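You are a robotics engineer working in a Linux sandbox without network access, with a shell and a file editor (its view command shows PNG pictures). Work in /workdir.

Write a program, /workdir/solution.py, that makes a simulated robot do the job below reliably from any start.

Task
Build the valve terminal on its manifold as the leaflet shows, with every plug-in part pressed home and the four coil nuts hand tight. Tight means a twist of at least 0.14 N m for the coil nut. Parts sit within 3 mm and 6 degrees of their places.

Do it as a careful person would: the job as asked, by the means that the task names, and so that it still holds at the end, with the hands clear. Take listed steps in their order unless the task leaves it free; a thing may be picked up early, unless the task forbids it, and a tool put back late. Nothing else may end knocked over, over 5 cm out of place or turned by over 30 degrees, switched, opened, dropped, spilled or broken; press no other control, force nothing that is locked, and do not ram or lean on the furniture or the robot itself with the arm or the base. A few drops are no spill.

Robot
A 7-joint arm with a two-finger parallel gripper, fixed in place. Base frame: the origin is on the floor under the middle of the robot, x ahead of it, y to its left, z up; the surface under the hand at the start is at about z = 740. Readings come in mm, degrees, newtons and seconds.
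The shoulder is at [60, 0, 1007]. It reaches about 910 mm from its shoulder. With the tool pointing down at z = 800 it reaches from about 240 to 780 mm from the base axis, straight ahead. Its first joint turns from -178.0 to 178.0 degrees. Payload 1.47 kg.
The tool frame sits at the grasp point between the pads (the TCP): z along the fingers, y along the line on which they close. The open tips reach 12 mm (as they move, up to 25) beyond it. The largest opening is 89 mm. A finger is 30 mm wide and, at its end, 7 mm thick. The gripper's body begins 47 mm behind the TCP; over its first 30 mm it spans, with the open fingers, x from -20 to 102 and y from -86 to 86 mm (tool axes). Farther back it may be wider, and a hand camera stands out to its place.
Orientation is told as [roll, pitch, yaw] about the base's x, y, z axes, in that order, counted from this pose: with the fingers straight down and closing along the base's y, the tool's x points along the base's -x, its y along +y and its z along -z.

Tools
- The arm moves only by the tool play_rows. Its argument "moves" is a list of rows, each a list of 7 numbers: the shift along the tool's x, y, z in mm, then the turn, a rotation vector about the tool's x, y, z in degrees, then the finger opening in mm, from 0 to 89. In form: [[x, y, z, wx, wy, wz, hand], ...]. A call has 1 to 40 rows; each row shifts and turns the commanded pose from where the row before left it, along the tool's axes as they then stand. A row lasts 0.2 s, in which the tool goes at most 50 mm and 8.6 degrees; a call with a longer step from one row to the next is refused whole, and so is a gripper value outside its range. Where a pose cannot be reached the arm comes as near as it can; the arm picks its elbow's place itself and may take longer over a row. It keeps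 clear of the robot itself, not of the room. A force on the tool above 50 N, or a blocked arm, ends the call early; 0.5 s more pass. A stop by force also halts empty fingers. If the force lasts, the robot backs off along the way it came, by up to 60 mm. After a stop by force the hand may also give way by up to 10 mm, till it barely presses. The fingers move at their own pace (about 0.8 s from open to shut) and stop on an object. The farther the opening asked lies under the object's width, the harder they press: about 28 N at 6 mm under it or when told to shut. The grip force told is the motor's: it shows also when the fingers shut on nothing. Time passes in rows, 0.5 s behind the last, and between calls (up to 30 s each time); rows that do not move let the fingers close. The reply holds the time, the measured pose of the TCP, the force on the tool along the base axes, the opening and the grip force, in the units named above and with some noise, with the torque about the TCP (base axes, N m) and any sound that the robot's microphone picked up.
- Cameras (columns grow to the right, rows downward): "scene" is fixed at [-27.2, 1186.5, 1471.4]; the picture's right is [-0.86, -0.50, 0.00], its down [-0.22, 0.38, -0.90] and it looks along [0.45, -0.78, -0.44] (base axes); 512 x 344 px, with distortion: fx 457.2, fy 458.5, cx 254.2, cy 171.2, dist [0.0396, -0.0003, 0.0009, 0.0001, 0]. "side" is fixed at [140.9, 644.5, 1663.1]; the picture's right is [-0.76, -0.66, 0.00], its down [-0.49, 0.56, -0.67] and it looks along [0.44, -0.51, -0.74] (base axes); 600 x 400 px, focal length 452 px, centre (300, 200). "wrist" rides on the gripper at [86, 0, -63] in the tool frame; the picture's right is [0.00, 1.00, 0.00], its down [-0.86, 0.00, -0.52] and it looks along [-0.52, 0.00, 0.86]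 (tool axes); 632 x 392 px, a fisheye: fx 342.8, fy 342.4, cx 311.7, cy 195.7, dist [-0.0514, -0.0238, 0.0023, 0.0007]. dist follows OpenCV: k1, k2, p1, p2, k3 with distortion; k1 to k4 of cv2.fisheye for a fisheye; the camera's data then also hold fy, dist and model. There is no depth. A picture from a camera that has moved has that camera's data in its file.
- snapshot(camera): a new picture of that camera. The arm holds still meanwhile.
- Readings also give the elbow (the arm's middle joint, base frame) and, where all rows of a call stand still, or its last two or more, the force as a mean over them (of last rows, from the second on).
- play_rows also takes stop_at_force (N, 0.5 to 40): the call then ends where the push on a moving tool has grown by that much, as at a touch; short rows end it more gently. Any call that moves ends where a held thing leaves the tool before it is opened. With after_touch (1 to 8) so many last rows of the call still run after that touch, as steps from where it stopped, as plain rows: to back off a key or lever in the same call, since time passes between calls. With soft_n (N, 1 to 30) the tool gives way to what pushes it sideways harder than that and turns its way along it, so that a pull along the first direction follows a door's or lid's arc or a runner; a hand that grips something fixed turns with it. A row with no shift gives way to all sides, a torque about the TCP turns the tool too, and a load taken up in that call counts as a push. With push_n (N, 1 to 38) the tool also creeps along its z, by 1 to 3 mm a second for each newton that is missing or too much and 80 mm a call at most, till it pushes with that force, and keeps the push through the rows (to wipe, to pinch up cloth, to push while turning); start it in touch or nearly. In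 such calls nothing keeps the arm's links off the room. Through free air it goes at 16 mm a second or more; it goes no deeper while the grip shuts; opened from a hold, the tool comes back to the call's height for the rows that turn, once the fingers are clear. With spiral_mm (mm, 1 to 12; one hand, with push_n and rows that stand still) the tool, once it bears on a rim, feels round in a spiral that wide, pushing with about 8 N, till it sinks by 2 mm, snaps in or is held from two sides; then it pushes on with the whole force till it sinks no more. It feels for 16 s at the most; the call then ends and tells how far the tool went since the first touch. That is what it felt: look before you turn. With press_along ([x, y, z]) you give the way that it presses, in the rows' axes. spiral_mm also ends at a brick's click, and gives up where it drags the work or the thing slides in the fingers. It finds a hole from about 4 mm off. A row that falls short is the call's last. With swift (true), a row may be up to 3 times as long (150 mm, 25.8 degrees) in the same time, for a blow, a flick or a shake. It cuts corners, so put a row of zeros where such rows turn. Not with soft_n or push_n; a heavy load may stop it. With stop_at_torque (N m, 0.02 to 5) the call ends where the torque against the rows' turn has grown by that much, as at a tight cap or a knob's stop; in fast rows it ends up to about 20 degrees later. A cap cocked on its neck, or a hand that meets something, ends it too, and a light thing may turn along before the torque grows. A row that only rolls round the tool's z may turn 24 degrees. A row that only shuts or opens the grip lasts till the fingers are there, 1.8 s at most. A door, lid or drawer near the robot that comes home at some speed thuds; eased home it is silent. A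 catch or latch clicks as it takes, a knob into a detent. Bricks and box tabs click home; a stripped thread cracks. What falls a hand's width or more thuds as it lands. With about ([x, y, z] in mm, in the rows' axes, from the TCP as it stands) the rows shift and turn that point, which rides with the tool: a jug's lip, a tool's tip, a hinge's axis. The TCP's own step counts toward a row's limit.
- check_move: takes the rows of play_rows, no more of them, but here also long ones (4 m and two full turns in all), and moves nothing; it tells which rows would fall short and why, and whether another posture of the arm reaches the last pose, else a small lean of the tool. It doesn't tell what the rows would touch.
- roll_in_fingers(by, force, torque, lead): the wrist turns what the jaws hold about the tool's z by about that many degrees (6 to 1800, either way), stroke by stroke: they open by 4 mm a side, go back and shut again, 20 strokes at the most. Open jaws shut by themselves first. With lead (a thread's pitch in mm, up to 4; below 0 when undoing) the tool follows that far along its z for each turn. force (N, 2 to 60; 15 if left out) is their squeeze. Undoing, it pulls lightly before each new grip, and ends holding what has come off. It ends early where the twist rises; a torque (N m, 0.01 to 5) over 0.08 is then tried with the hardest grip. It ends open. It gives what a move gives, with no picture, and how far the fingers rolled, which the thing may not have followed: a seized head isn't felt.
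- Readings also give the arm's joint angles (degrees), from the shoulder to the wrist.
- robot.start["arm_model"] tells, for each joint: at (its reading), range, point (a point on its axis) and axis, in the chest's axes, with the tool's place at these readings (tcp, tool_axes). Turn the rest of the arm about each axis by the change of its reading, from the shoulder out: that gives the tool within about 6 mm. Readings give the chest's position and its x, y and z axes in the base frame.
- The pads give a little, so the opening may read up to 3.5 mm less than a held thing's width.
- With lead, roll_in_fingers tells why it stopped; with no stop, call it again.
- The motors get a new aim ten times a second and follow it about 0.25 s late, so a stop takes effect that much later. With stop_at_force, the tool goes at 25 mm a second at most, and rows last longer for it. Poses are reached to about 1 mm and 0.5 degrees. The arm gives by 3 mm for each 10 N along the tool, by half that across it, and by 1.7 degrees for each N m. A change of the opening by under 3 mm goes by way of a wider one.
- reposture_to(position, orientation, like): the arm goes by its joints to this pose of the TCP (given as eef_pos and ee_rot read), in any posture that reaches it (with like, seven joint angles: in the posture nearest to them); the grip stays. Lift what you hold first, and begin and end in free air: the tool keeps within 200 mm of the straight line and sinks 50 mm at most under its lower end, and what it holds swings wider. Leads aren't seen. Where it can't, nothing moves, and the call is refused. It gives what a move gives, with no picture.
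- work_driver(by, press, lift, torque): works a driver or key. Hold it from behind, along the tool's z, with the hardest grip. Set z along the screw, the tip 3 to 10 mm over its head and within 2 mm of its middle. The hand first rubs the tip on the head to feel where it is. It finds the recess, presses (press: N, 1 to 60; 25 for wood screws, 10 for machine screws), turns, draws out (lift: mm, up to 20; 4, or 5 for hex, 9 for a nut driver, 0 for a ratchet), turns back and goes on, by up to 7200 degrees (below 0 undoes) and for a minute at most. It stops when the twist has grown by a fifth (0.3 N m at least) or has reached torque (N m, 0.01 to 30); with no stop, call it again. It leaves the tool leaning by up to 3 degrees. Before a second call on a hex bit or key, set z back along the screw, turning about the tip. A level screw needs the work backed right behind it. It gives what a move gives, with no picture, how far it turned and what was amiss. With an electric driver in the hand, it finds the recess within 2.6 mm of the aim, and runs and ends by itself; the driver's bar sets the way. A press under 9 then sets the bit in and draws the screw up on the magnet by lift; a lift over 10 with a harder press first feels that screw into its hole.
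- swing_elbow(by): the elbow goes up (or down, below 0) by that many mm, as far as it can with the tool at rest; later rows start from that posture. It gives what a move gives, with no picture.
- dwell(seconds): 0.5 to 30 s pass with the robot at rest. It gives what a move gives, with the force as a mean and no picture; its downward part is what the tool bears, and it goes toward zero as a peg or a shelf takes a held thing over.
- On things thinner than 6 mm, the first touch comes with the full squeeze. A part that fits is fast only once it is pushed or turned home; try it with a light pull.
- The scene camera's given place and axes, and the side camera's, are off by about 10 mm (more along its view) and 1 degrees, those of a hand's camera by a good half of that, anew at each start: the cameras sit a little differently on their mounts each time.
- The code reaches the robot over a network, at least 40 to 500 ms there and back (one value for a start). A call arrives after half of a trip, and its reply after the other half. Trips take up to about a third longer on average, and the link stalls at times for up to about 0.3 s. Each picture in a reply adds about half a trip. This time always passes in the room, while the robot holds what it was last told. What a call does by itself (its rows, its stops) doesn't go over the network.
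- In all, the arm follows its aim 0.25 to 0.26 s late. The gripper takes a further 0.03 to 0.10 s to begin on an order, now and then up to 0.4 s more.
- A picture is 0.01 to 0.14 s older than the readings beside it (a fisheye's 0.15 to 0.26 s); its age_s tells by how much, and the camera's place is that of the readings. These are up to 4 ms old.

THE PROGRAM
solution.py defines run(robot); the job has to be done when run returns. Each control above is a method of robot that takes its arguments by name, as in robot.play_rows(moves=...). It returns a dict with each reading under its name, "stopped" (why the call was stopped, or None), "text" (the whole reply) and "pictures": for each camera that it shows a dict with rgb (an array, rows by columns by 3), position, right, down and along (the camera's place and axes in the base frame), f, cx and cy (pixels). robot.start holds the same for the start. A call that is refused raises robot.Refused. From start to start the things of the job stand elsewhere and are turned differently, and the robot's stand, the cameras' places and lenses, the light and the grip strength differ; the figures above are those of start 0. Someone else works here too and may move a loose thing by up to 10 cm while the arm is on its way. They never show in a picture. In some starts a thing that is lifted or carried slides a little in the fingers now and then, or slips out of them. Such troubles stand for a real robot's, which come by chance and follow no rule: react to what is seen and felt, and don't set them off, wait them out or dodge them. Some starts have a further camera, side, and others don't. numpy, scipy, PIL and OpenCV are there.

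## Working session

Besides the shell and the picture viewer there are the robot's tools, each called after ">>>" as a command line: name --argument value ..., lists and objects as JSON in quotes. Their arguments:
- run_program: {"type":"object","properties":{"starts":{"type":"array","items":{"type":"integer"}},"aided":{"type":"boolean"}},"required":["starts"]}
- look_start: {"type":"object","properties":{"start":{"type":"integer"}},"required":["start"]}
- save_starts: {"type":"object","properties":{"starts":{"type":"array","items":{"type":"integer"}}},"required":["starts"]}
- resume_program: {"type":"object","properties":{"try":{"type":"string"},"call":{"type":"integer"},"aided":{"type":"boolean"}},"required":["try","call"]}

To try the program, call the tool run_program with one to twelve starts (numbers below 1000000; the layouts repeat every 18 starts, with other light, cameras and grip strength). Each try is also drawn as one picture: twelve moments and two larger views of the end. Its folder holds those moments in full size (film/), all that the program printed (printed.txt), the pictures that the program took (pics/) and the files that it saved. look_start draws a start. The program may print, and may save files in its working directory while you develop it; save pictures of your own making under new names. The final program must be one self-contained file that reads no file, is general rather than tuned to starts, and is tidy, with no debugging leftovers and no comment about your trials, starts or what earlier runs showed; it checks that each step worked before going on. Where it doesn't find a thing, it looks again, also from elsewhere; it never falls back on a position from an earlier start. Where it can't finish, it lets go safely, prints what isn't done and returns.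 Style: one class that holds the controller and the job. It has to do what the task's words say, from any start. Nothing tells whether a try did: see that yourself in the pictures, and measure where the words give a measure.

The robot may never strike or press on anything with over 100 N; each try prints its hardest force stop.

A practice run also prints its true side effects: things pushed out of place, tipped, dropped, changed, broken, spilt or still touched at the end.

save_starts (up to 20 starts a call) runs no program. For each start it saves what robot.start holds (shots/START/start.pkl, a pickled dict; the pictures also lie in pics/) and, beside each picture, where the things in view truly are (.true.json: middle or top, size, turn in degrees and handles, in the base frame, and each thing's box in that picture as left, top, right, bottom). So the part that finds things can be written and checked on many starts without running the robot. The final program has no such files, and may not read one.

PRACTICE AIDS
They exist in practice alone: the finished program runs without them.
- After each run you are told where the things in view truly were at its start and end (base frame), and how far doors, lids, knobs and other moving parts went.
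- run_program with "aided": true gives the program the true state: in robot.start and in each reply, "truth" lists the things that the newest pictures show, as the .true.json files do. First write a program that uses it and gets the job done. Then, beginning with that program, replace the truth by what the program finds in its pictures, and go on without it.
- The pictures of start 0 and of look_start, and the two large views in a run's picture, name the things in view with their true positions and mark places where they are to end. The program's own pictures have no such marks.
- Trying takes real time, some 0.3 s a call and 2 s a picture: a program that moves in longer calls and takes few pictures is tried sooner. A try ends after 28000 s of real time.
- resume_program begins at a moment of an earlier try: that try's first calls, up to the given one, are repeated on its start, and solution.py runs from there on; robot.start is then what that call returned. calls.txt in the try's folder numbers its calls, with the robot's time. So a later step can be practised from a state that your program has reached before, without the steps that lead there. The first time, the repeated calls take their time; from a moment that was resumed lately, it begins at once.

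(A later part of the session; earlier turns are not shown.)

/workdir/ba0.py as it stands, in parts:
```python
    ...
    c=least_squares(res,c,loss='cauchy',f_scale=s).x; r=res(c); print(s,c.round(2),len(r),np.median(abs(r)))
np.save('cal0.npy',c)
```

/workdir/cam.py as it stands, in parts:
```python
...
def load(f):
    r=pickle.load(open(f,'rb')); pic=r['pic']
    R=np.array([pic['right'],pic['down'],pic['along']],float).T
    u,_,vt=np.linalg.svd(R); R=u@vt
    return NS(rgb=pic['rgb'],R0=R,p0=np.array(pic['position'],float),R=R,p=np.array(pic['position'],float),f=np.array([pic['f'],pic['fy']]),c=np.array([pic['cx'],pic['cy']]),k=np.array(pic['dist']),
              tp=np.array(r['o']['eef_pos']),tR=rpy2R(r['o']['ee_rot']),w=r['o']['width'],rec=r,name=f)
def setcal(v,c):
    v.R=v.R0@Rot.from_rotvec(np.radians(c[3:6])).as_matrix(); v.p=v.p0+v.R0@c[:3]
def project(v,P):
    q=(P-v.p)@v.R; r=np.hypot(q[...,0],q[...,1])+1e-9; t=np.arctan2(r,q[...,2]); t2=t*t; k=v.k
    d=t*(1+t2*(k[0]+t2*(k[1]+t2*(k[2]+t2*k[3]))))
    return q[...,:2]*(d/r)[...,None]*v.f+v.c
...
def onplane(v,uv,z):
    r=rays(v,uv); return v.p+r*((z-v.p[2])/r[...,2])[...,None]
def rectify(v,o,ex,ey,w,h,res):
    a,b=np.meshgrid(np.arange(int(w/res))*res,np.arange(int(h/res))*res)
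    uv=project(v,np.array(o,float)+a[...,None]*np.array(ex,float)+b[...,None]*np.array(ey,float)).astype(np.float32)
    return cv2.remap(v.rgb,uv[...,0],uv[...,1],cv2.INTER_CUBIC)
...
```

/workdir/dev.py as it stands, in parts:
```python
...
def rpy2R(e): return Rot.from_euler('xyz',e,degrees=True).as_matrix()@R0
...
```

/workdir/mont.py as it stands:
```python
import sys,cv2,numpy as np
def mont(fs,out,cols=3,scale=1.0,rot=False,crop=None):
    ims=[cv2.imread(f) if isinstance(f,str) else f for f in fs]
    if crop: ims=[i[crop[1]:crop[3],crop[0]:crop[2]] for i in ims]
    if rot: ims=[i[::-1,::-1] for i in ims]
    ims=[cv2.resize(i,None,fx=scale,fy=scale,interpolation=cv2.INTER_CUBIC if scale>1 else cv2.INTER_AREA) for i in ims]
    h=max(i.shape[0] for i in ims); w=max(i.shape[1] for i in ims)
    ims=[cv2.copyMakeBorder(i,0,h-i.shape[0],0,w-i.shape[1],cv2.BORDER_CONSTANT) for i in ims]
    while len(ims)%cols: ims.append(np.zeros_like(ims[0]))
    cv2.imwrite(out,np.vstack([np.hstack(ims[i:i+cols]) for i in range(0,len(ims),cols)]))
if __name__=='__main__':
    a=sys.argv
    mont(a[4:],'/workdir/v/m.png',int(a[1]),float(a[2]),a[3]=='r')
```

```bash
cd /workdir; cat > t1.py <<'EOF'
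from cam import *
from scipy.optimize import least_squares
vs=[load(f) for f in sorted(glob.glob('runs/004_start0/v*.pkl'))]
g0=cv2.cvtColor(vs[0].rgb,cv2.COLOR_RGB2GRAY)
m=np.zeros_like(g0); m[15:250,40:600]=255
pts=cv2.goodFeaturesToTrack(g0,200,0.02,6,mask=m)
P=onplane(vs[0],pts[:,0],755)
for v in vs:
    g=cv2.cvtColor(v.rgb,cv2.COLOR_RGB2GRAY)
    q,st,_=cv2.calcOpticalFlowPyrLK(g0,g,pts,None,winSize=(15,15))
    dd=np.median(onplane(vs[0],q[:,0],755)-P,0)
    print(v.name[-8:-4],'tcp',v.tp,v.rec['o']['ee_rot'],'cam',v.p,'rel',(v.tR.T@(v.p-v.tp)).round(1),'drot',np.degrees(Rot.from_matrix(v.R@vs[0].R.T).as_rotvec()).round(2),'img shift mm',-dd[:2].round(2))
print([v.rec['o']['joint angles'] for v in vs[16:28]])
EOF
python3 t1.py
```

```text
v000 tcp [ 5.197e+02 -2.000e-01  8.516e+02] [-0.1, 0.0, 89.9] cam [518.1 -86.1 914.6] rel [ 85.9   1.3 -63. ] drot [0. 0. 0.] img shift mm [-0. -0.]
v001 tcp [ 5.197e+02 -2.000e-01  8.516e+02] [-0.1, 0.0, 89.9] cam [518.2 -85.9 914.6] rel [ 85.7   1.2 -63. ] drot [-0.01 -0.02  0.03] img shift mm [-0.38 -0.29]
v002 tcp [5.194e+02 1.000e-01 8.510e+02] [-0.1, 0.0, 89.9] cam [517.5 -86.2 914.5] rel [ 86.3   1.6 -63.5] drot [-0.02 -0.02  0.04] img shift mm [-0.38 -0.13]
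v003 tcp [ 5.186e+02 -5.000e-01  8.510e+02] [-0.1, 0.0, 89.9] cam [517.3 -86.5 914.6] rel [ 86.    1.  -63.6] drot [-0.02 -0.04  0.01] img shift mm [-1.21 -0.6 ]
v004 tcp [ 5.186e+02 -5.000e-01  8.509e+02] [-0.1, 0.0, 89.9] cam [517.2 -86.5 914.6] rel [ 86.    1.1 -63.7] drot [-0.02 -0.04  0.01] img shift mm [-1.26 -0.68]
v005 tcp [ 5.186e+02 -5.000e-01  8.510e+02] [-0.1, 0.0, 89.9] cam [517.2 -86.5 914.6] rel [ 86.    1.1 -63.6] drot [-0.02 -0.04  0.01] img shift mm [-1.26 -0.64]
v006 tcp [ 5.186e+02 -5.000e-01  8.510e+02] [-0.1, 0.0, 89.9] cam [517.2 -86.5 914.6] rel [ 86.    1.1 -63.6] drot [-0.02 -0.04  0.01] img shift mm [-1.27 -0.65]
v007 tcp [ 5.173e+02 -2.000e-01  8.510e+02] [-0.1, 0.0, 89.9] cam [515.8 -86.4 914.6] rel [ 86.2   1.2 -63.6] drot [-0.02 -0.03  0.  ] img shift mm [-2.65 -0.17]
v008 tcp [ 5.173e+02 -2.000e-01  8.510e+02] [-0.1, 0.0, 89.9] cam [515.9 -86.4 914.6] rel [ 86.2   1.1 -63.6] drot [-0.02 -0.03  0.  ] img shift mm [-2.63 -0.25]
v009 tcp [ 5.173e+02 -2.000e-01  8.510e+02] [-0.1, 0.0, 89.9] cam [515.9 -86.4 914.6] rel [ 86.2   1.1 -63.6] drot [-0.02 -0.03  0.  ] img shift mm [-2.58 -0.22]
v010 tcp [ 5.173e+02 -2.000e-01  8.510e+02] [-0.1, 0.0, 89.9] cam [515.9 -86.4 914.6] rel [ 86.2   1.1 -63.6] drot [-0.02 -0.03  0.  ] img shift mm [-2.6  -0.28]
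v011 tcp [ 5.173e+02 -2.000e-01  8.510e+02] [-0.1, 0.0, 89.9] cam [515.9 -86.4 914.6] rel [ 86.2   1.1 -63.6] drot [-0.02 -0.03  0.  ] img shift mm [-2.59 -0.2 ]
v012 tcp [ 5.173e+02 -2.000e-01  8.510e+02] [-0.1, 0.0, 89.9] cam [515.9 -86.4 914.6] rel [ 86.2   1.1 -63.6] drot [-0.02 -0.03  0.  ] img shift mm [-2.62 -0.26]
v013 tcp [5.182e+02 1.000e-01 8.511e+02] [-0.1, 0.0, 89.9] cam [516.8 -85.7 914.8] rel [ 85.8   1.1 -63.7] drot [-0.02 -0.04  0.01] img shift mm [-1.71  0.32]
v014 tcp [ 5.186e+02 -7.000e-01  8.510e+02] [-0.1, 0.0, 89.9] cam [517.2 -86.8 914.7] rel [ 86.1   1.1 -63.7] drot [ 0.01 -0.05 -0.  ] img shift mm [-1.27 -0.72]
v015 tcp [ 5.185e+02 -6.000e-01  8.510e+02] [-0.1, 0.0, 89.9] cam [517.2 -86.7 914.7] rel [ 86.1   1.  -63.7] drot [ 0.   -0.05  0.01] img shift mm [-1.32 -0.63]
v016 tcp [ 5.185e+02 -6.000e-01  8.510e+02] [-0.1, 0.0, 89.9] cam [517.2 -86.7 914.7] rel [ 86.1   1.  -63.7] drot [ 0.   -0.05  0.01] img shift mm [-1.33 -0.61]
v017 tcp [ 5.194e+02 -1.000e-01  8.510e+02] [-0.1, 0.0, 89.9] cam [517.9 -86.  914.6] rel [ 85.9   1.2 -63.6] drot [-0.   -0.02  0.01] img shift mm [-0.39 -0.04]
v018 tcp [519.7  -0.9 850.7] [0.0, 0.0, 89.9] cam [518.3 -86.9 914.2] rel [ 86.    1.2 -63.5] drot [-0.02 -0.   -0.  ] img shift mm [-0.32 -1.02]
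v019 tcp [5.196e+02 4.000e-01 8.504e+02] [0.1, 0.0, 89.9] cam [517.6 -85.8 913.9] rel [ 86.2   2.  -63.5] drot [-0.04  0.03  0.  ] img shift mm [-0.75 -0.24]
v020 tcp [ 5.196e+02 -7.000e-01  8.498e+02] [0.1, 0.0, 89.9] cam [517.8 -86.6 913.4] rel [ 85.9   1.8 -63.6] drot [-0.01  0.03  0.01] img shift mm [-0.85 -1.08]
v021 tcp [ 5.185e+02 -8.000e-01  8.501e+02] [-0.1, 0.0, 89.8] cam [517.2 -86.8 914.1] rel [ 86.    0.9 -64. ] drot [-0.02 -0.07 -0.02] img shift mm [-1.3  -1.35]
v022 tcp [519.3  -0.9 849.5] [-0.1, 0.0, 89.9] cam [517.8 -87.  913.1] rel [ 86.1   1.2 -63.6] drot [-0.   -0.04 -0.01] img shift mm [-0.74 -1.56]
v023 tcp [ 5.193e+02 -3.000e-01  8.487e+02] [-0.2, 0.0, 89.9] cam [517.5 -86.  912.4] rel [ 85.7   1.4 -63.7] drot [-0.   -0.09  0.  ] img shift mm [-0.3  -1.27]
v024 tcp [5.195e+02 4.000e-01 8.509e+02] [0.0, 0.0, 89.9] cam [517.7 -85.5 914.1] rel [ 85.9   1.7 -63.2] drot [-0.01  0.   -0.  ] img shift mm [-0.66  0.23]
v025 tcp [520.2   1.1 851.1] [0.0, 0.0, 89.9] cam [518.3 -85.  914.6] rel [ 86.1   1.7 -63.5] drot [-0.    0.    0.01] img shift mm [0.45 1.04]
v026 tcp [ 5.202e+02 -1.000e-01  8.510e+02] [-0.1, 0.0, 89.9] cam [518.7 -86.1 914.6] rel [ 86.    1.2 -63.6] drot [-0.   -0.05 -0.08] img shift mm [ 0.4  -0.01]
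v027 tcp [ 5.198e+02 -5.000e-01  8.509e+02] [-0.1, 0.0, 89.9] cam [518.  -86.3 914.6] rel [ 85.8   1.5 -63.7] drot [ 0.02 -0.05 -0.09] img shift mm [-0.04 -0.35]
v028 tcp [ 5.197e+02 -5.000e-01  8.509e+02] [-0.1, 0.0, 89.8] cam [518.1 -86.4 914.6] rel [ 85.9   1.2 -63.7] drot [ 0.02 -0.05 -0.04] img shift mm [-0.12 -0.39]
v029 tcp [ 5.193e+02 -6.000e-01  8.504e+02] [0.0, 0.0, 89.9] cam [517.7 -86.8 914.2] rel [ 86.2   1.4 -63.8] drot [ 0.02 -0.02 -0.04] img shift mm [-1.27 -1.02]
v030 tcp [5.206e+02 6.000e-01 8.508e+02] [0.0, 0.0, 89.9] cam [518.6 -85.4 914.4] rel [ 86.    1.8 -63.6] drot [ 0.    0.02 -0.  ] img shift mm [0.24 0.66]
v031 tcp [5.198e+02 6.000e-01 8.508e+02] [-0.1, 0.0, 89.9] cam [518.3 -85.4 914.4] rel [ 86.    1.2 -63.6] drot [-0.   -0.04 -0.03] img shift mm [-0.05  0.28]
v032 tcp [5.198e+02 6.000e-01 8.508e+02] [-0.1, 0.0, 89.4] cam [517.6 -85.4 914.4] rel [ 86.    1.2 -63.6] drot [ 0.   -0.04 -0.54] img shift mm [-0.32  0.01]
v033 tcp [5.198e+02 6.000e-01 8.508e+02] [-0.1, 0.0, 89.4] cam [517.6 -85.4 914.4] rel [ 86.    1.2 -63.6] drot [ 0.   -0.04 -0.53] img shift mm [-0.31  0.  ]
v034 tcp [ 5.188e+02 -2.000e-01  8.506e+02] [-0.1, 0.0, 89.3] cam [516.5 -86.1 914.4] rel [ 85.9   1.1 -63.8] drot [-0.01 -0.02 -0.53] img shift mm [-1.44 -0.59]
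v035 tcp [ 5.189e+02 -1.000e-01  8.507e+02] [-0.1, 0.0, 88.8] cam [516.  -86.1 914.4] rel [ 86.    1.  -63.7] drot [ 0.02 -0.03 -1.04] img shift mm [-1.32 -0.84]
v036 tcp [ 5.189e+02 -1.000e-01  8.507e+02] [-0.1, 0.0, 88.9] cam [516.  -86.1 914.4] rel [ 86.    1.1 -63.7] drot [ 0.02 -0.03 -1.03] img shift mm [-1.19 -0.85]
[[-19.1, 7.7, 19.3, 128.9, -3.7, 43.9, 92.7], [-19.1, 7.9, 19.3, 128.7, -3.7, 43.9, 92.9], [-18.8, 8.0, 18.9, 128.5, -3.7, 44.0, 92.8], [-18.3, 8.0, 18.6, 128.5, -3.7, 44.0, 92.8], [-18.1, 8.0, 18.2, 128.6, -3.6, 44.0, 92.7], [-20.3, 7.8, 20.4, 129.0, -3.9, 43.7, 92.9], [-19.2, 8.0, 19.3, 128.9, -3.8, 43.5, 92.8], [-21.0, 8.1, 21.2, 129.0, -4.3, 43.3, 93.2], [-20.4, 8.0, 20.7, 128.6, -4.0, 44.0, 93.1], [-19.8, 8.0, 20.2, 128.4, -4.0, 44.0, 93.1], [-19.1, 8.0, 19.3, 128.5, -3.8, 43.9, 92.9], [-18.3, 7.9, 18.5, 128.6, -3.6, 43.9, 92.7]]
```

```bash
cd /workdir; cat > t1.py <<'EOF'
from cam import *
np.set_printoptions(suppress=True,linewidth=200)
vs=[load(f) for f in sorted(glob.glob('runs/002_start0/v*.pkl'))+sorted(glob.glob('runs/003_start0/*.pkl'))]
Rm=np.array([[0,-.856,-.517],[1,0,0],[0,-.517,.856]]); u,_,vt=np.linalg.svd(Rm); Rm=u@vt
for v in vs[::2]:
    tR=v.R@Rm.T
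    e=v.p-tR@[86.6,0,-63.7]-v.tp
    print(v.name[-9:-4],v.tp,v.rec['o']['ee_rot'],'e',e.round(1),'tool',(tR.T@e).round(1),'drot',np.degrees(Rot.from_matrix(tR@v.tR.T).as_rotvec()).round(2))
print()
for i in range(18):
    d=pickle.load(open(f'shots/{i}/start.pkl','rb')); p=d['pictures']['wrist']; tR=rpy2R(d['ee_rot'])
    print(i,(tR.T@(p['position']-d['eef_pos'])).round(1),(tR.T@p['along']).round(3),p['f'],p['cx'],p['cy'],p['dist'],d['width'],(np.array(d['arm_model']['tcp'])+d['chest position']-d['eef_pos']).round(1))
EOF
python3 t1.py
```

```text
/v000 [ 501.1    0.7 1000. ] [-0.1, 0.1, -0.1] e [-1.2  0.9  0.1] tool [ 1.2  0.9 -0.1] drot [ 0.08 -0.1   0.16]
/v002 [759.4 119.7 941. ] [0.2, -25.3, -0.2] e [-0.9  1.3 -0.6] tool [1.  1.3 0.1] drot [ 0.06 -0.01  0.21]
/v004 [759.2 -40.2 939.2] [0.3, -25.2, -0.4] e [-0.4  0.9  0.3] tool [ 0.2  0.9 -0.4] drot [-0.02 -0.08  0.13]
/v006 [ 760.2 -121.1  850.9] [0.0, -24.9, -0.1] e [-0.5  0.   0.3] tool [ 0.4  0.  -0.5] drot [-0.04 -0.05  0.01]
/v008 [760.1  38.5 850.2] [0.2, -25.0, -0.2] e [-0.7  0.4  0.3] tool [ 0.5  0.4 -0.6] drot [-0.02  0.02  0.06]
/v010 [600.1 100.8 849.1] [-0.1, 0.4, 0.2] e [-0.8  0.   0.3] tool [ 0.8  0.  -0.3] drot [0.04 0.02 0.05]
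/bus0 [655.2 209.  842. ] [0.1, -4.9, 40.1] e [-1.   0.7  0.2] tool [ 0.3  1.2 -0.3] drot [-0.   -0.01  0.04]
/bus2 [660.6 212.3 842.2] [-0.3, -5.1, -153.3] e [-1.8  0.4  0.3] tool [-1.5 -1.1 -0.1] drot [ 0.01  0.02 -0.04]
coil0 [691.8 -36.8 821.9] [0.1, -5.3, -60.0] e [-1.   1.4 -1.5] tool [ 1.9 -0.2  1.3] drot [-0.08  0.07  0.12]
coil2 [688.3 -30.7 821.8] [-0.2, -4.9, 116.8] e [-0.9  0.9 -0.1] tool [-1.2  0.4  0.2] drot [-0.02  0.04  0.18]
0/m00 [601.2  21.4 957.2] [0.2, 14.9, 180.0] e [-1.6 -0.1 -0.3] tool [-1.6  0.1 -0.2] drot [ 0.06 -0.12  0.05]
0/m02 [590.4  41.2 955.8] [0.0, 25.0, 90.0] e [-1.5  0.8 -0.6] tool [-1.   1.5  0.2] drot [-0.01  0.16  0.15]
0/m04 [585.4  94.1 862.1] [0.1, 0.1, 39.8] e [-1.2  0.8 -1.9] tool [0.4 1.4 1.9] drot [0.06 0.05 0.19]
0/m06 [597.7 100.3 860.9] [0.1, 0.4, -179.9] e [-1.4 -0.3  0.2] tool [-1.4  0.3 -0.2] drot [ 0.03  0.05 -0.06]
0/m08 [607.3  55.  867.9] [-24.9, 0.0, -179.9] e [-1.6 -0.4 -0.1] tool [-1.6  0.5 -0.1] drot [-0.09  0.06  0.08]
0/m10 [587.1 -73.5 861.1] [0.2, 0.0, -59.7] e [-0.8 -1.2  0.2] tool [-0.6 -1.3 -0.2] drot [-0.1   0.04 -0.14]
0/m12 [596.7 -78.6 860.4] [0.0, 0.0, -179.9] e [-1.8  0.2  0.3] tool [-1.8 -0.2 -0.3] drot [0.03 0.05 0.18]
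0/m14 [608.3 -34.2 868.9] [24.9, -0.2, 180.0] e [-1.4 -0.1  0. ] tool [-1.4  0.1  0. ] drot [-0.    0.06  0.07]
0/m16 [583.7 -82.6 860.9] [0.0, 0.0, 20.0] e [-0.9  0.7  0.6] tool [ 0.6  1.  -0.6] drot [-0.03 -0.01  0.21]
/nut0 [450.1 -51.3 803.6] [-0.1, -4.8, -69.9] e [-1.1 -0.2  0.1] tool [ 0.2 -1.2 -0.1] drot [ 0.01 -0.07  0.07]
late0 [481.4  29.7 817.9] [0.0, -5.0, 29.9] e [-1.2  0.2  0.1] tool [ 0.9  0.8 -0.2] drot [ 0.01 -0.01  0.11]
late2 [474.8  26.4 818. ] [-0.1, -5.1, -159.9] e [-1.4 -0.3  0.1] tool [-1.4 -0.2  0. ] drot [ 0.    0.04 -0.05]
/sil0 [ 471.7 -263.9  830. ] [0.1, -5.1, 30.3] e [-1.1  1.2 -0.5] tool [0.4 1.6 0.4] drot [-0.02  0.08  0.08]
alve0 [364.1 318.9 833.1] [-0.1, -5.1, 70.6] e [-0.8  0.9  0.1] tool [-0.5  1.1 -0.1] drot [ 0.07 -0.11  0.04]
alve2 [362.3 315.  833.8] [-0.1, -5.2, -135.7] e [-1.7 -0.3  0.4] tool [-1.4 -1.  -0.2] drot [ 0.04 -0.01  0.21]
alve4 [365.9 317.2 833.7] [0.0, -5.3, 19.8] e [-1.   0.8  0.2] tool [ 0.7  1.1 -0.3] drot [0.03 0.06 0.02]
0/w22 [549.7  99.7 859.8] [-0.2, 0.0, -179.7] e [-1.6  0.3  0.1] tool [-1.6 -0.3 -0.1] drot [-0.03 -0.02  0.04]
0/w60 [549.7  99.6 859.8] [-0.2, 0.0, -179.7] e [-1.6  0.4  0.1] tool [-1.6 -0.4 -0.1] drot [-0.03 -0.02  0.04]

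0 [ 87.3   0.  -63.8] [-0.517  0.     0.856] 342.8 311.7 195.7 [-0.0514 -0.0238  0.0023  0.0007] 88.8 [ 0.  -0.1  0. ]
1 [ 86.9   0.8 -63.5] [-0.517  0.001  0.856] 342.8 311.7 195.7 [-0.0514 -0.0238  0.0023  0.0007] 88.9 [-0.1  0.1 -0.3]
2 [ 87.1  -0.9 -63.9] [-0.518 -0.001  0.856] 342.8 311.7 195.7 [-0.0514 -0.0238  0.0023  0.0007] 88.7 [-0.2  0.  -0.1]
3 [ 85.9  -1.1 -63.8] [-0.515 -0.001  0.857] 342.8 311.7 195.7 [-0.0514 -0.0238  0.0023  0.0007] 88.9 [ 0.2  0.3 -0.2]
4 [ 86.   -0.9 -63.6] [-0.518 -0.     0.856] 342.8 311.7 195.7 [-0.0514 -0.0238  0.0023  0.0007] 88.9 [ 0.4 -0.1  0.2]
5 [ 86.7  -1.3 -63.9] [-0.518 -0.001  0.856] 342.8 311.7 195.7 [-0.0514 -0.0238  0.0023  0.0007] 88.9 [-0.1  0.5  0.2]
6 [ 85.4  -1.1 -63.6] [-0.516 -0.002  0.857] 342.8 311.7 195.7 [-0.0514 -0.0238  0.0023  0.0007] 88.8 [ 0.3  0.1 -0.1]
7 [ 86.1  -0.7 -63.8] [-0.518 -0.001  0.856] 342.8 311.7 195.7 [-0.0514 -0.0238  0.0023  0.0007] 88.7 [-0.5  0.2  0. ]
8 [ 86.5  -1.  -63.6] [-0.517  0.     0.856] 342.8 311.7 195.7 [-0.0514 -0.0238  0.0023  0.0007] 88.9 [-0.1  0.2  0.1]
9 [ 87.5   0.  -63.7] [-0.517 -0.     0.856] 342.8 311.7 195.7 [-0.0514 -0.0238  0.0023  0.0007] 88.8 [-0.3 -0.1  0.2]
10 [ 87.4  -0.3 -63.9] [-0.516 -0.002  0.856] 342.8 311.7 195.7 [-0.0514 -0.0238  0.0023  0.0007] 89.0 [-0.3  0.3  0.1]
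11 [ 85.6   0.8 -60.7] [-0.516 -0.     0.857] 342.8 311.7 195.7 [-0.0514 -0.0238  0.0023  0.0007] 89.0 [-0.1  0.1  0. ]
12 [ 85.3   0.5 -63.8] [-0.515  0.     0.857] 342.8 311.7 195.7 [-0.0514 -0.0238  0.0023  0.0007] 88.9 [0.  0.3 0.2]
13 [ 85.3  -0.3 -63.6] [-0.517 -0.     0.856] 342.8 311.7 195.7 [-0.0514 -0.0238  0.0023  0.0007] 88.8 [0.1 0.  0.1]
14 [ 87.4  -0.3 -64. ] [-0.518 -0.001  0.856] 342.8 311.7 195.7 [-0.0514 -0.0238  0.0023  0.0007] 88.5 [0.  0.3 0. ]
15 [ 85.4  -1.1 -64. ] [-0.516 -0.     0.856] 342.8 311.7 195.7 [-0.0514 -0.0238  0.0023  0.0007] 88.6 [0.1 0.  0. ]
16 [ 85.8   0.9 -63.4] [-0.518  0.001  0.856] 342.8 311.7 195.7 [-0.0514 -0.0238  0.0023  0.0007] 88.8 [ 0.   0.1 -0.2]
17 [ 85.4   0.6 -63.4] [-0.518 -0.002  0.856] 342.8 311.7 195.7 [-0.0514 -0.0238  0.0023  0.0007] 88.8 [-0.3  0.2 -0.2]
```

```bash
cd /workdir; cat > t1.py <<'EOF'
from cam import *
np.set_printoptions(suppress=True,linewidth=200)
c=np.load('cal0.npy')
def grid(im,o,res,step=10):
    im=np.ascontiguousarray(im[...,::-1])
    for k in range(0,int(im.shape[1]*res),step):
        cv2.line(im,(int(k/res),0),(int(k/res),6),(0,0,255),1)
        if k%20==0: cv2.putText(im,str(o[1]-k),(int(k/res),18),0,0.4,(0,255,255),1)
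    for k in range(0,int(im.shape[0]*res),step):
        cv2.line(im,(0,int(k/res)),(6,int(k/res)),(0,0,255),1); cv2.putText(im,str(o[0]-k),(8,int(k/res)+4),0,0.4,(0,255,255),1)
    return im
out=[]
for f,z in [('runs/002_start0/v000.pkl',746),('runs/002_start0/v000.pkl',770),('runs/003_start0/m00.pkl',770)]:
    v=load(f); setcal(v,c); o=(640,220,z)
    out.append(grid(rectify(v,o,(0,-1,0),(-1,0,0),400,130,0.25),o,0.25))
cv2.imwrite('v/m.png',np.vstack(out))
EOF
python3 t1.py
```

```text
(no output)
```

View /workdir/v/m.png

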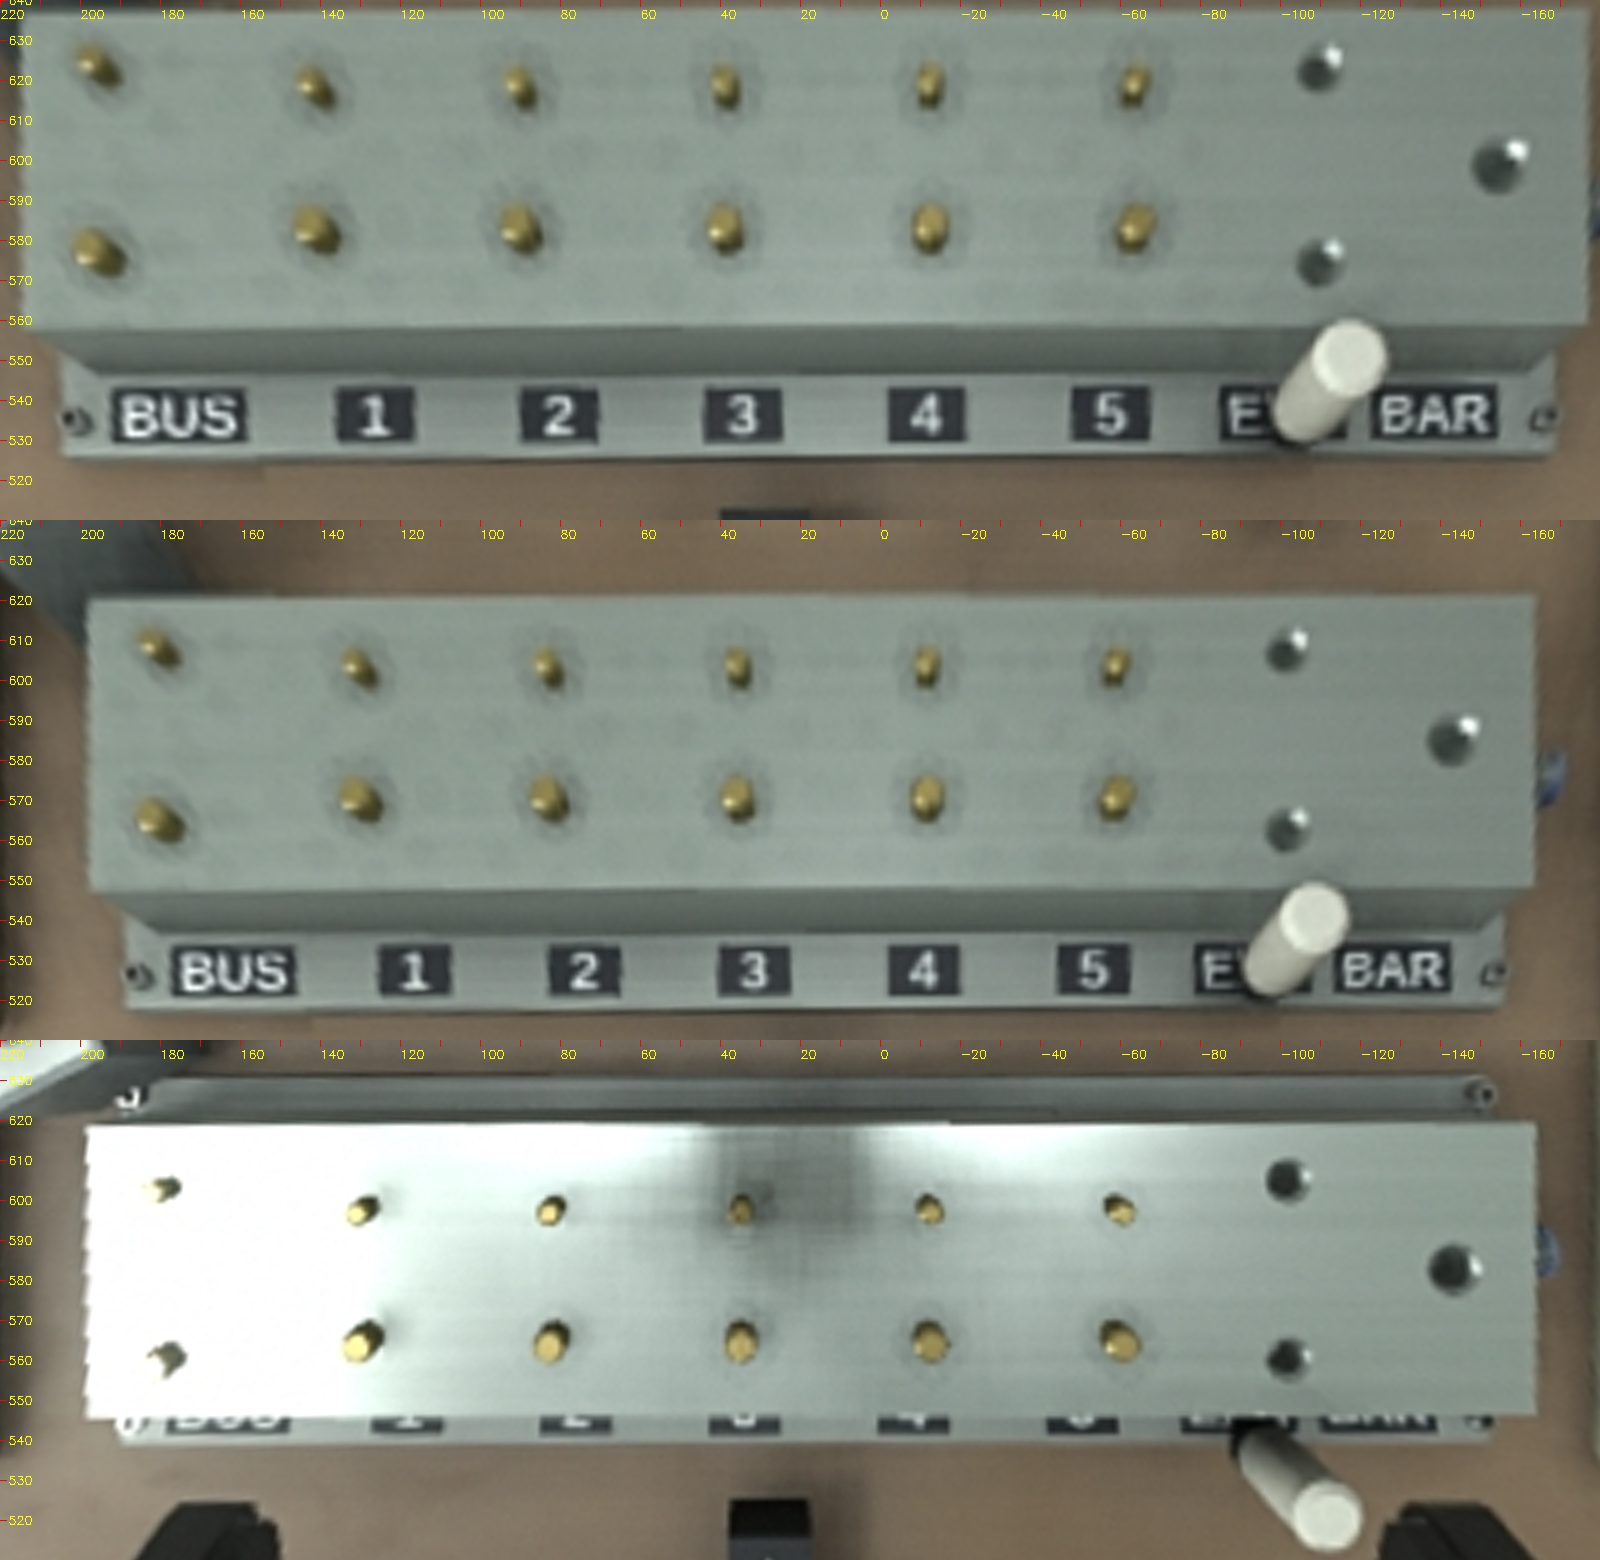

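```bash
cd /workdir; cat > geo.py <<'EOF'
from cam import *
from scipy.optimize import least_squares
def box(x0,x1,y0,y1,z0,z1,paint=None):
    lo,hi=np.array([x0,y0,z0],float),np.array([x1,y1,z1],float)
    return NS(round=False,c=(lo+hi)/2,h=(hi-lo)/2,paint=paint)
def rod(x,y,r,z0,z1,paint=None):
    s=box(x-r,x+r,y-r,y+r,z0,z1,paint); s.round=True; return s
def inside(solids,P):
    out=np.zeros(len(P),bool)
    for s in solids:
        q=np.abs(P-s.c)/s.h
        out|=(q[:,2]<1)&((np.hypot(q[:,0],q[:,1]) if s.round else q[:,:2].max(1))<1)
    return out
def blocked(solids,P,eye):
    out=np.zeros(len(P),bool)
    for s in solids:
        o=(P-s.c)/s.h; d=(eye-P)/s.h+1e-9
        a,b=(-1-o)/d,(1-o)/d
        t0,t1=np.minimum(a,b),np.maximum(a,b)
        if s.round:
            A=d[:,0]**2+d[:,1]**2; B=o[:,0]*d[:,0]+o[:,1]*d[:,1]; C=o[:,0]**2+o[:,1]**2-1
            root=np.sqrt(np.maximum(B*B-A*C,0))
            t0[:,0]=t0[:,1]=(-B-root)/A; t1[:,0]=t1[:,1]=(-B+root)/A
        out|=np.maximum(t0.max(1),0)<np.minimum(t1.min(1),1)
    return out
E=np.eye(3)
def samples(solids,marks,gap):
    rows=[]
    for i,s in enumerate(list(solids)+list(marks)):
        mark=i>=len(solids)
        if s.round:
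            n=max(10,int(2*np.pi*s.h[0]/gap))
            for a in np.arange(n)*2*np.pi/n:
                r=np.array([np.cos(a),np.sin(a),0])
                for z in ((1,) if mark else (-1,1)):
                    rows.append((i,*(r+z*E[2]),*np.cross(E[2],r),*(z*E[2]),*(E[2] if mark else r)))
        else:
            for k in range(3):
                a,b=E[(k+1)%3],E[(k+2)%3]; n=max(2,int(2*s.h[k]/gap))
                for t in (np.arange(n)+.5)*2/n-1:
                    for u in(-1,1):
                        for w in(-1,1):
                            q=t*E[k]+u*a+w*b
                            if mark:
                                if k==2 or q[2]<0: continue
                                rows.append((i,*q,*E[k],*E[2],*E[2]))
                            else: rows.append((i,*q,*E[k],*(u*a),*(w*b)))
    r=np.array(rows); al=list(solids)+list(marks); idx=r[:,0].astype(int)
    P=np.array([s.c for s in al])[idx]+np.array([s.h for s in al])[idx]*r[:,1:4]
    A,B=r[:,7:10],r[:,10:13]; e=0.2
    ia,ib,io=inside(solids,P+e*(A-B)),inside(solids,P+e*(B-A)),inside(solids,P+e*(A+B))
    keep=(idx>=len(solids))|(~ia&~ib)|((ia^ib)&io)
    return r[keep]
def visible(solids,marks,S,eye,gap):
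    rows=[S[((eye-pts(solids,marks,S))*S[:,7:10]).sum(1).clip(0)+((eye-pts(solids,marks,S))*S[:,10:13]).sum(1).clip(0)>0]]
    for i,s in enumerate(solids):
        if s.round:
            d=(eye-s.c)[:2]; L=np.linalg.norm(d)
            if L<s.h[0]*1.5: continue
            n=max(1,int(2*s.h[2]/gap))
            for sg in(-1,1):
                a=np.arctan2(d[1],d[0])+sg*np.arccos(s.h[0]/L); r=np.array([np.cos(a),np.sin(a),0])
                rows.append([(i,r[0],r[1],t,0,0,1,*r,*r) for t in (np.arange(n)+.5)*2/n-1])
    S=np.vstack(rows); P=pts(solids,marks,S)
    out=np.where((S[:,7:10]*(eye-P)).sum(1)[:,None]>0,S[:,7:10],0)+np.where((S[:,10:13]*(eye-P)).sum(1)[:,None]>0,S[:,10:13],0)
    out[~out.any(1)]=S[~out.any(1),7:10]
    return S[~blocked(solids,P+0.15*out,eye)]
def pts(solids,marks,S):
    al=list(solids)+list(marks); idx=S[:,0].astype(int)
    return np.array([s.c for s in al])[idx]+np.array([s.h for s in al])[idx]*S[:,1:4]
def feat(v):
    if not hasattr(v,'im'): v.im=cv2.GaussianBlur(np.log(v.rgb.astype(np.float32)+25),(0,0),0.6)
    return v.im
def search(v,uv,n,rad):
    t=np.arange(-rad-1,rad+1.01,0.5); tan=n[:,::-1]*[1,-1]; pr=0
    for s in(-1,0,1):
        q=(uv[:,None]+t[None,:,None]*n[:,None]+s*tan[:,None]).astype(np.float32)
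        pr=pr+cv2.remap(feat(v),q[...,0],q[...,1],cv2.INTER_LINEAR,borderMode=cv2.BORDER_REPLICATE)/3
    g=np.linalg.norm(pr[:,2:]-pr[:,:-2],axis=2)/np.sqrt(3); t=t[1:-1]
    pk=np.zeros_like(g); pk[:,1:-1]=g[:,1:-1]*((g[:,1:-1]>=g[:,2:])&(g[:,1:-1]>=g[:,:-2]))
    k=np.argmax(np.sqrt(pk)*np.exp(-0.5*(t/rad)**2),1).clip(1,len(t)-2); i=np.arange(len(k))
    a,b,c=g[i,k-1],g[i,k],g[i,k+1]
    return t[k]+0.25*((a-c)/np.minimum(a-2*b+c,-1e-6)).clip(-1,1),pk[i,k]
def fingermask(v,uv):
    return (uv[:,0]>5)&(uv[:,0]<626)&(uv[:,1]>5)&(uv[:,1]<386)&(np.hypot(*(uv-v.c).T)<320)&~((uv[:,1]>250)&(((uv[:,0]>60)&(uv[:,0]<200))|((uv[:,0]>440)&(uv[:,0]<580))))
def draw(v,uv,sc=3,crop=True,col=(0,0,255),im=None):
    im=cv2.resize(v.rgb[...,::-1],None,fx=sc,fy=sc,interpolation=cv2.INTER_CUBIC) if im is None else im
    for q in uv: cv2.circle(im,tuple(((q+.5)*sc).astype(int)),1,col,-1)
    if crop:
        c=(uv.mean(0)*sc).astype(int); h=crop if crop is not True else 100*sc
        im=cv2.copyMakeBorder(im,h,h,h,h,0)[c[1]:c[1]+2*h,c[0]:c[0]+2*h]
    return im
def geofit(vs,build,g0,pose0,cal,free_cal=False,gap=2.5,rads=(5,4,3,2,2,1.5),posefree=(1,1,0,0,0,1),perview=False,fix=()):
    """pose: x,y,z,rx,ry,rz"""
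    names=[k for k in g0 if k not in fix]; g=dict(g0); pose=np.array(pose0,float); cal=np.array(cal,float); pf=np.array(posefree,bool)
    dv=np.zeros((len(vs),6))
    def unpack(x):
        gg=dict(g); gg.update(zip(names,x[:len(names)])); k=len(names); po=pose.copy(); po[pf]=x[k:k+pf.sum()]; k+=pf.sum()
        c=x[k:k+6] if free_cal else cal; k+=6*free_cal
        return gg,po,c,(x[k:].reshape(-1,6) if perview else dv)
    x=np.r_[[g[k] for k in names],pose[pf],cal if free_cal else [],dv.ravel() if perview else []]; x0=x.copy()
    for rad in rads:
        gg,po,c,dd=unpack(x); so,ma=build(NS(**gg)); S=samples(so,ma,gap); R=Rot.from_euler('xyz',po[3:],degrees=True).as_matrix(); M=[]
        for v,d in zip(vs,dd):
            setcal(v,c+d); V=visible(so,ma,S,R.T@(v.p-po[:3]),gap); P=pts(so,ma,V)@R.T+po[:3]; uv=project(v,P)
            t=project(v,P+0.1*V[:,4:7]@R.T)-uv; n=t[:,::-1]*[1,-1]/(np.linalg.norm(t,axis=1,keepdims=True)+1e-9)
            ok=fingermask(v,uv); V,uv,n=V[ok],uv[ok],n[ok]; v.uv=uv
            if len(V)==0: M.append((V,uv,n,np.zeros(0))); continue
            off,st=search(v,uv,n,rad); M.append((V,uv+n*off[:,None],n,np.clip((st-0.015)/0.1,0,1)))
        def res(x,split=False):
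            gg,po,c,dd=unpack(x); so,ma=build(NS(**gg)); R=Rot.from_euler('xyz',po[3:],degrees=True).as_matrix(); out=[]
            for v,d,(V,q,n,w) in zip(vs,dd,M):
                setcal(v,c+d); out.append(((project(v,pts(so,ma,V)@R.T+po[:3])-q)*n).sum(1)*np.sqrt(w))
            if split: return out
            return np.concatenate(out+[(x-x0)[:len(names)]*0.03]+([(dd/[1,1,1,.2,.2,.2]).ravel()*0.3] if perview else []))
        x=least_squares(res,x,loss='cauchy',f_scale=rad/4,max_nfev=6).x
    gg,po,c,dd=unpack(x)
    print({k:round(float(a),2) for k,a in gg.items()}); print('pose',po.round(2),'cal',c.round(3)); print('med',[round(float(np.median(abs(r[m[3]>.5]))),2) for r,m in zip(res(x,True),M) if len(r)])
    return gg,po,c,dd
EOF
cat > fitman.py <<'EOF'
from geo import *
from mont import mont
np.set_printoptions(suppress=True,linewidth=200)
vs=[load(f) for f in ['runs/002_start0/v000.pkl','runs/002_start0/v010.pkl','runs/002_start0/v011.pkl']+sorted(glob.glob('runs/003_start0/m*.pkl'))]
def build(g):
    so=[box(-g.hx,g.hx,g.y0,g.y1,6,g.top),box(g.fx0,g.fx1,g.fy0,g.fy1,0,g.fz)]
    for k in range(-2,3):
        so+=[rod(g.pn,k*g.pitch,g.rn,g.top,g.top+g.ph),rod(g.pf,k*g.pitch,g.rf,g.top,g.top+g.ph)]
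    so+=[rod(g.bn,g.by,g.rn,g.top,g.top+g.ph),rod(g.bf,g.by,g.rf,g.top,g.top+g.ph)]
    ma=[box(g.l0,g.l1,k*g.pitch-g.lw,k*g.pitch+g.lw,g.fz,g.fz+.2) for k in range(-2,3)]
    ma+=[box(g.l0,g.l1,y-w,y+w,g.fz,g.fz+.2) for y,w in((g.lby,g.lbw),(g.ley,g.lew),(g.lgy,g.lgw))]
    ma+=[rod(x,y,r,g.top,g.top+.01) for x,y,r in((g.en,g.ey,g.er),(g.ef,g.ey,g.er),(g.gx,g.gy,g.gr))]
    return so,ma
g=dict(hx=36,y0=-194,y1=160,top=34,fx0=-57,fx1=50,fy0=-200,fy1=170,fz=6,pitch=46,pn=-16,pf=16,rn=4,rf=3,ph=7,bn=-21,bf=21,by=141,l0=-53,l1=-39.5,lw=10,lby=141,lbw=17,ley=-135,lew=16,lgy=-174,lgw=16,en=-22,ef=22,ey=-135,er=5,gx=0,gy=-175,gr=6)
cal=np.load('cal0.npy')
g,po,cal,dd=geofit(vs,build,g,[582.5,34.5,740,0,0,0],cal,True,gap=4,rads=(8,6,4,3,2,2),fix=('fz',),posefree=(1,1,1,0,0,1))
g,po,cal,dd=geofit(vs,build,g,po,cal,True,gap=4,rads=(2,1.5),posefree=(1,1,1,0,0,1),fix=('fz',))
np.save('cal0b.npy',cal)
mont([draw(vs[i],vs[i].uv,2,False) for i in (1,2,9,19)],'v/m.png',2,0.75)
g,po,cal,dd=geofit(vs,build,g,po,cal,False,gap=4,rads=(2,1.5),posefree=(0,0,0,0,0,0),fix=list(g),perview=True)
print(dd.round(2))
EOF
time python3 fitman.py
```

```text
{'hx': 36.09, 'y0': -195.81, 'y1': 160.96, 'top': 34.2, 'fx0': -55.56, 'fx1': 44.55, 'fy0': -198.36, 'fy1': 170.39, 'fz': 6.0, 'pitch': 45.95, 'pn': -16.02, 'pf': 15.99, 'rn': 3.85, 'rf': 2.82, 'ph': 6.88, 'bn': -21.07, 'bf': 20.89, 'by': 140.97, 'l0': -52.74, 'l1': -39.1, 'lw': 9.8, 'lby': 140.94, 'lbw': 16.93, 'ley': -134.85, 'lew': 15.85, 'lgy': -172.82, 'lgw': 15.82, 'en': -21.77, 'ef': 21.72, 'ey': -133.54, 'er': 4.29, 'gx': -0.78, 'gy': -174.85, 'gr': 5.34}
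pose [582.8   34.17 739.99   0.     0.     0.02] cal [-3.882  4.013  7.683 -0.055  0.048 -0.304]
med [0.35, 0.22, 0.2, 0.38, 0.35, 0.33, 0.2, 0.95, 0.34, 0.29, 0.39, 0.42, 0.43, 0.55, 0.35, 0.46, 0.3, 0.31, 0.27, 0.43, 0.31]
{'hx': 36.09, 'y0': -195.83, 'y1': 160.96, 'top': 34.18, 'fx0': -55.58, 'fx1': 44.57, 'fy0': -198.41, 'fy1': 170.5, 'fz': 6.0, 'pitch': 45.95, 'pn': -16.03, 'pf': 15.97, 'rn': 3.87, 'rf': 2.83, 'ph': 6.88, 'bn': -21.1, 'bf': 20.81, 'by': 141.01, 'l0': -52.74, 'l1': -39.09, 'lw': 9.8, 'lby': 140.97, 'lbw': 16.96, 'ley': -134.84, 'lew': 15.86, 'lgy': -172.83, 'lgw': 15.84, 'en': -21.85, 'ef': 21.79, 'ey': -133.52, 'er': 4.28, 'gx': -0.75, 'gy': -174.83, 'gr': 5.35}
pose [582.81  34.18 740.03   0.     0.     0.02] cal [-3.851  4.011  7.639 -0.06   0.041 -0.307]
med [0.32, 0.2, 0.2, 0.37, 0.34, 0.34, 0.18, 0.93, 0.31, 0.26, 0.38, 0.39, 0.42, 0.47, 0.32, 0.46, 0.29, 0.28, 0.28, 0.43, 0.28]
{'hx': 36.09, 'y0': -195.83, 'y1': 160.96, 'top': 34.18, 'fx0': -55.58, 'fx1': 44.57, 'fy0': -198.41, 'fy1': 170.5, 'fz': 6.0, 'pitch': 45.95, 'pn': -16.03, 'pf': 15.97, 'rn': 3.87, 'rf': 2.83, 'ph': 6.88, 'bn': -21.1, 'bf': 20.81, 'by': 141.01, 'l0': -52.74, 'l1': -39.09, 'lw': 9.8, 'lby': 140.97, 'lbw': 16.96, 'ley': -134.84, 'lew': 15.86, 'lgy': -172.83, 'lgw': 15.84, 'en': -21.85, 'ef': 21.79, 'ey': -133.52, 'er': 4.28, 'gx': -0.75, 'gy': -174.83, 'gr': 5.35}
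pose [582.81  34.18 740.03   0.     0.     0.02] cal [-3.851  4.011  7.639 -0.06   0.041 -0.307]
med [0.26, 0.18, 0.18, 0.34, 0.3, 0.26, 0.15, 0.12, 0.23, 0.17, 0.2, 0.22, 0.2, 0.21, 0.26, 0.18, 0.21, 0.19, 0.23, 0.18, 0.2]
[[ 0.09  0.76  0.33  0.13 -0.09  0.01]
 [ 0.13 -0.09 -0.21 -0.05 -0.02 -0.03]
 [ 0.29 -0.13 -0.07 -0.02 -0.06  0.02]
 [ 0.04  0.49  0.18  0.07  0.05 -0.  ]
 [ 0.37  0.54  1.03  0.18  0.04 -0.13]
 [ 0.3   0.26 -0.01  0.1  -0.08  0.11]
 [-0.05  1.19  0.15  0.23  0.05  0.02]
 [-0.59  0.28 -1.38 -0.16 -0.02  0.14]
 [-0.15  0.36 -0.17  0.15  0.09 -0.15]
 [-0.27 -0.31  0.33 -0.13  0.03 -0.06]
 [-0.07  0.46 -0.53  0.2   0.06  0.02]
 [-0.42 -0.01  0.49  0.02 -0.05 -0.03]
 [-1.15  0.15 -0.    0.12  0.28  0.06]
 [-0.26  0.31 -0.38  0.36  0.33 -0.23]
 [ 0.11  1.01 -0.34  0.35 -0.03  0.18]
 [ 0.17 -0.26  0.17 -0.03 -0.02  0.1 ]
 [ 0.11  0.72 -0.18  0.18 -0.03  0.01]
 [-0.13 -0.08 -0.03 -0.09  0.02  0.05]
 [ 0.06  0.75 -0.4   0.18 -0.01 -0.  ]
 [ 0.12 -0.02  0.12  0.   -0.11  0.13]
 [-0.08  0.2  -0.25  0.06  0.01 -0.03]]
real	0m17.190s
user	0m25.606s
sys	0m0.548s
```

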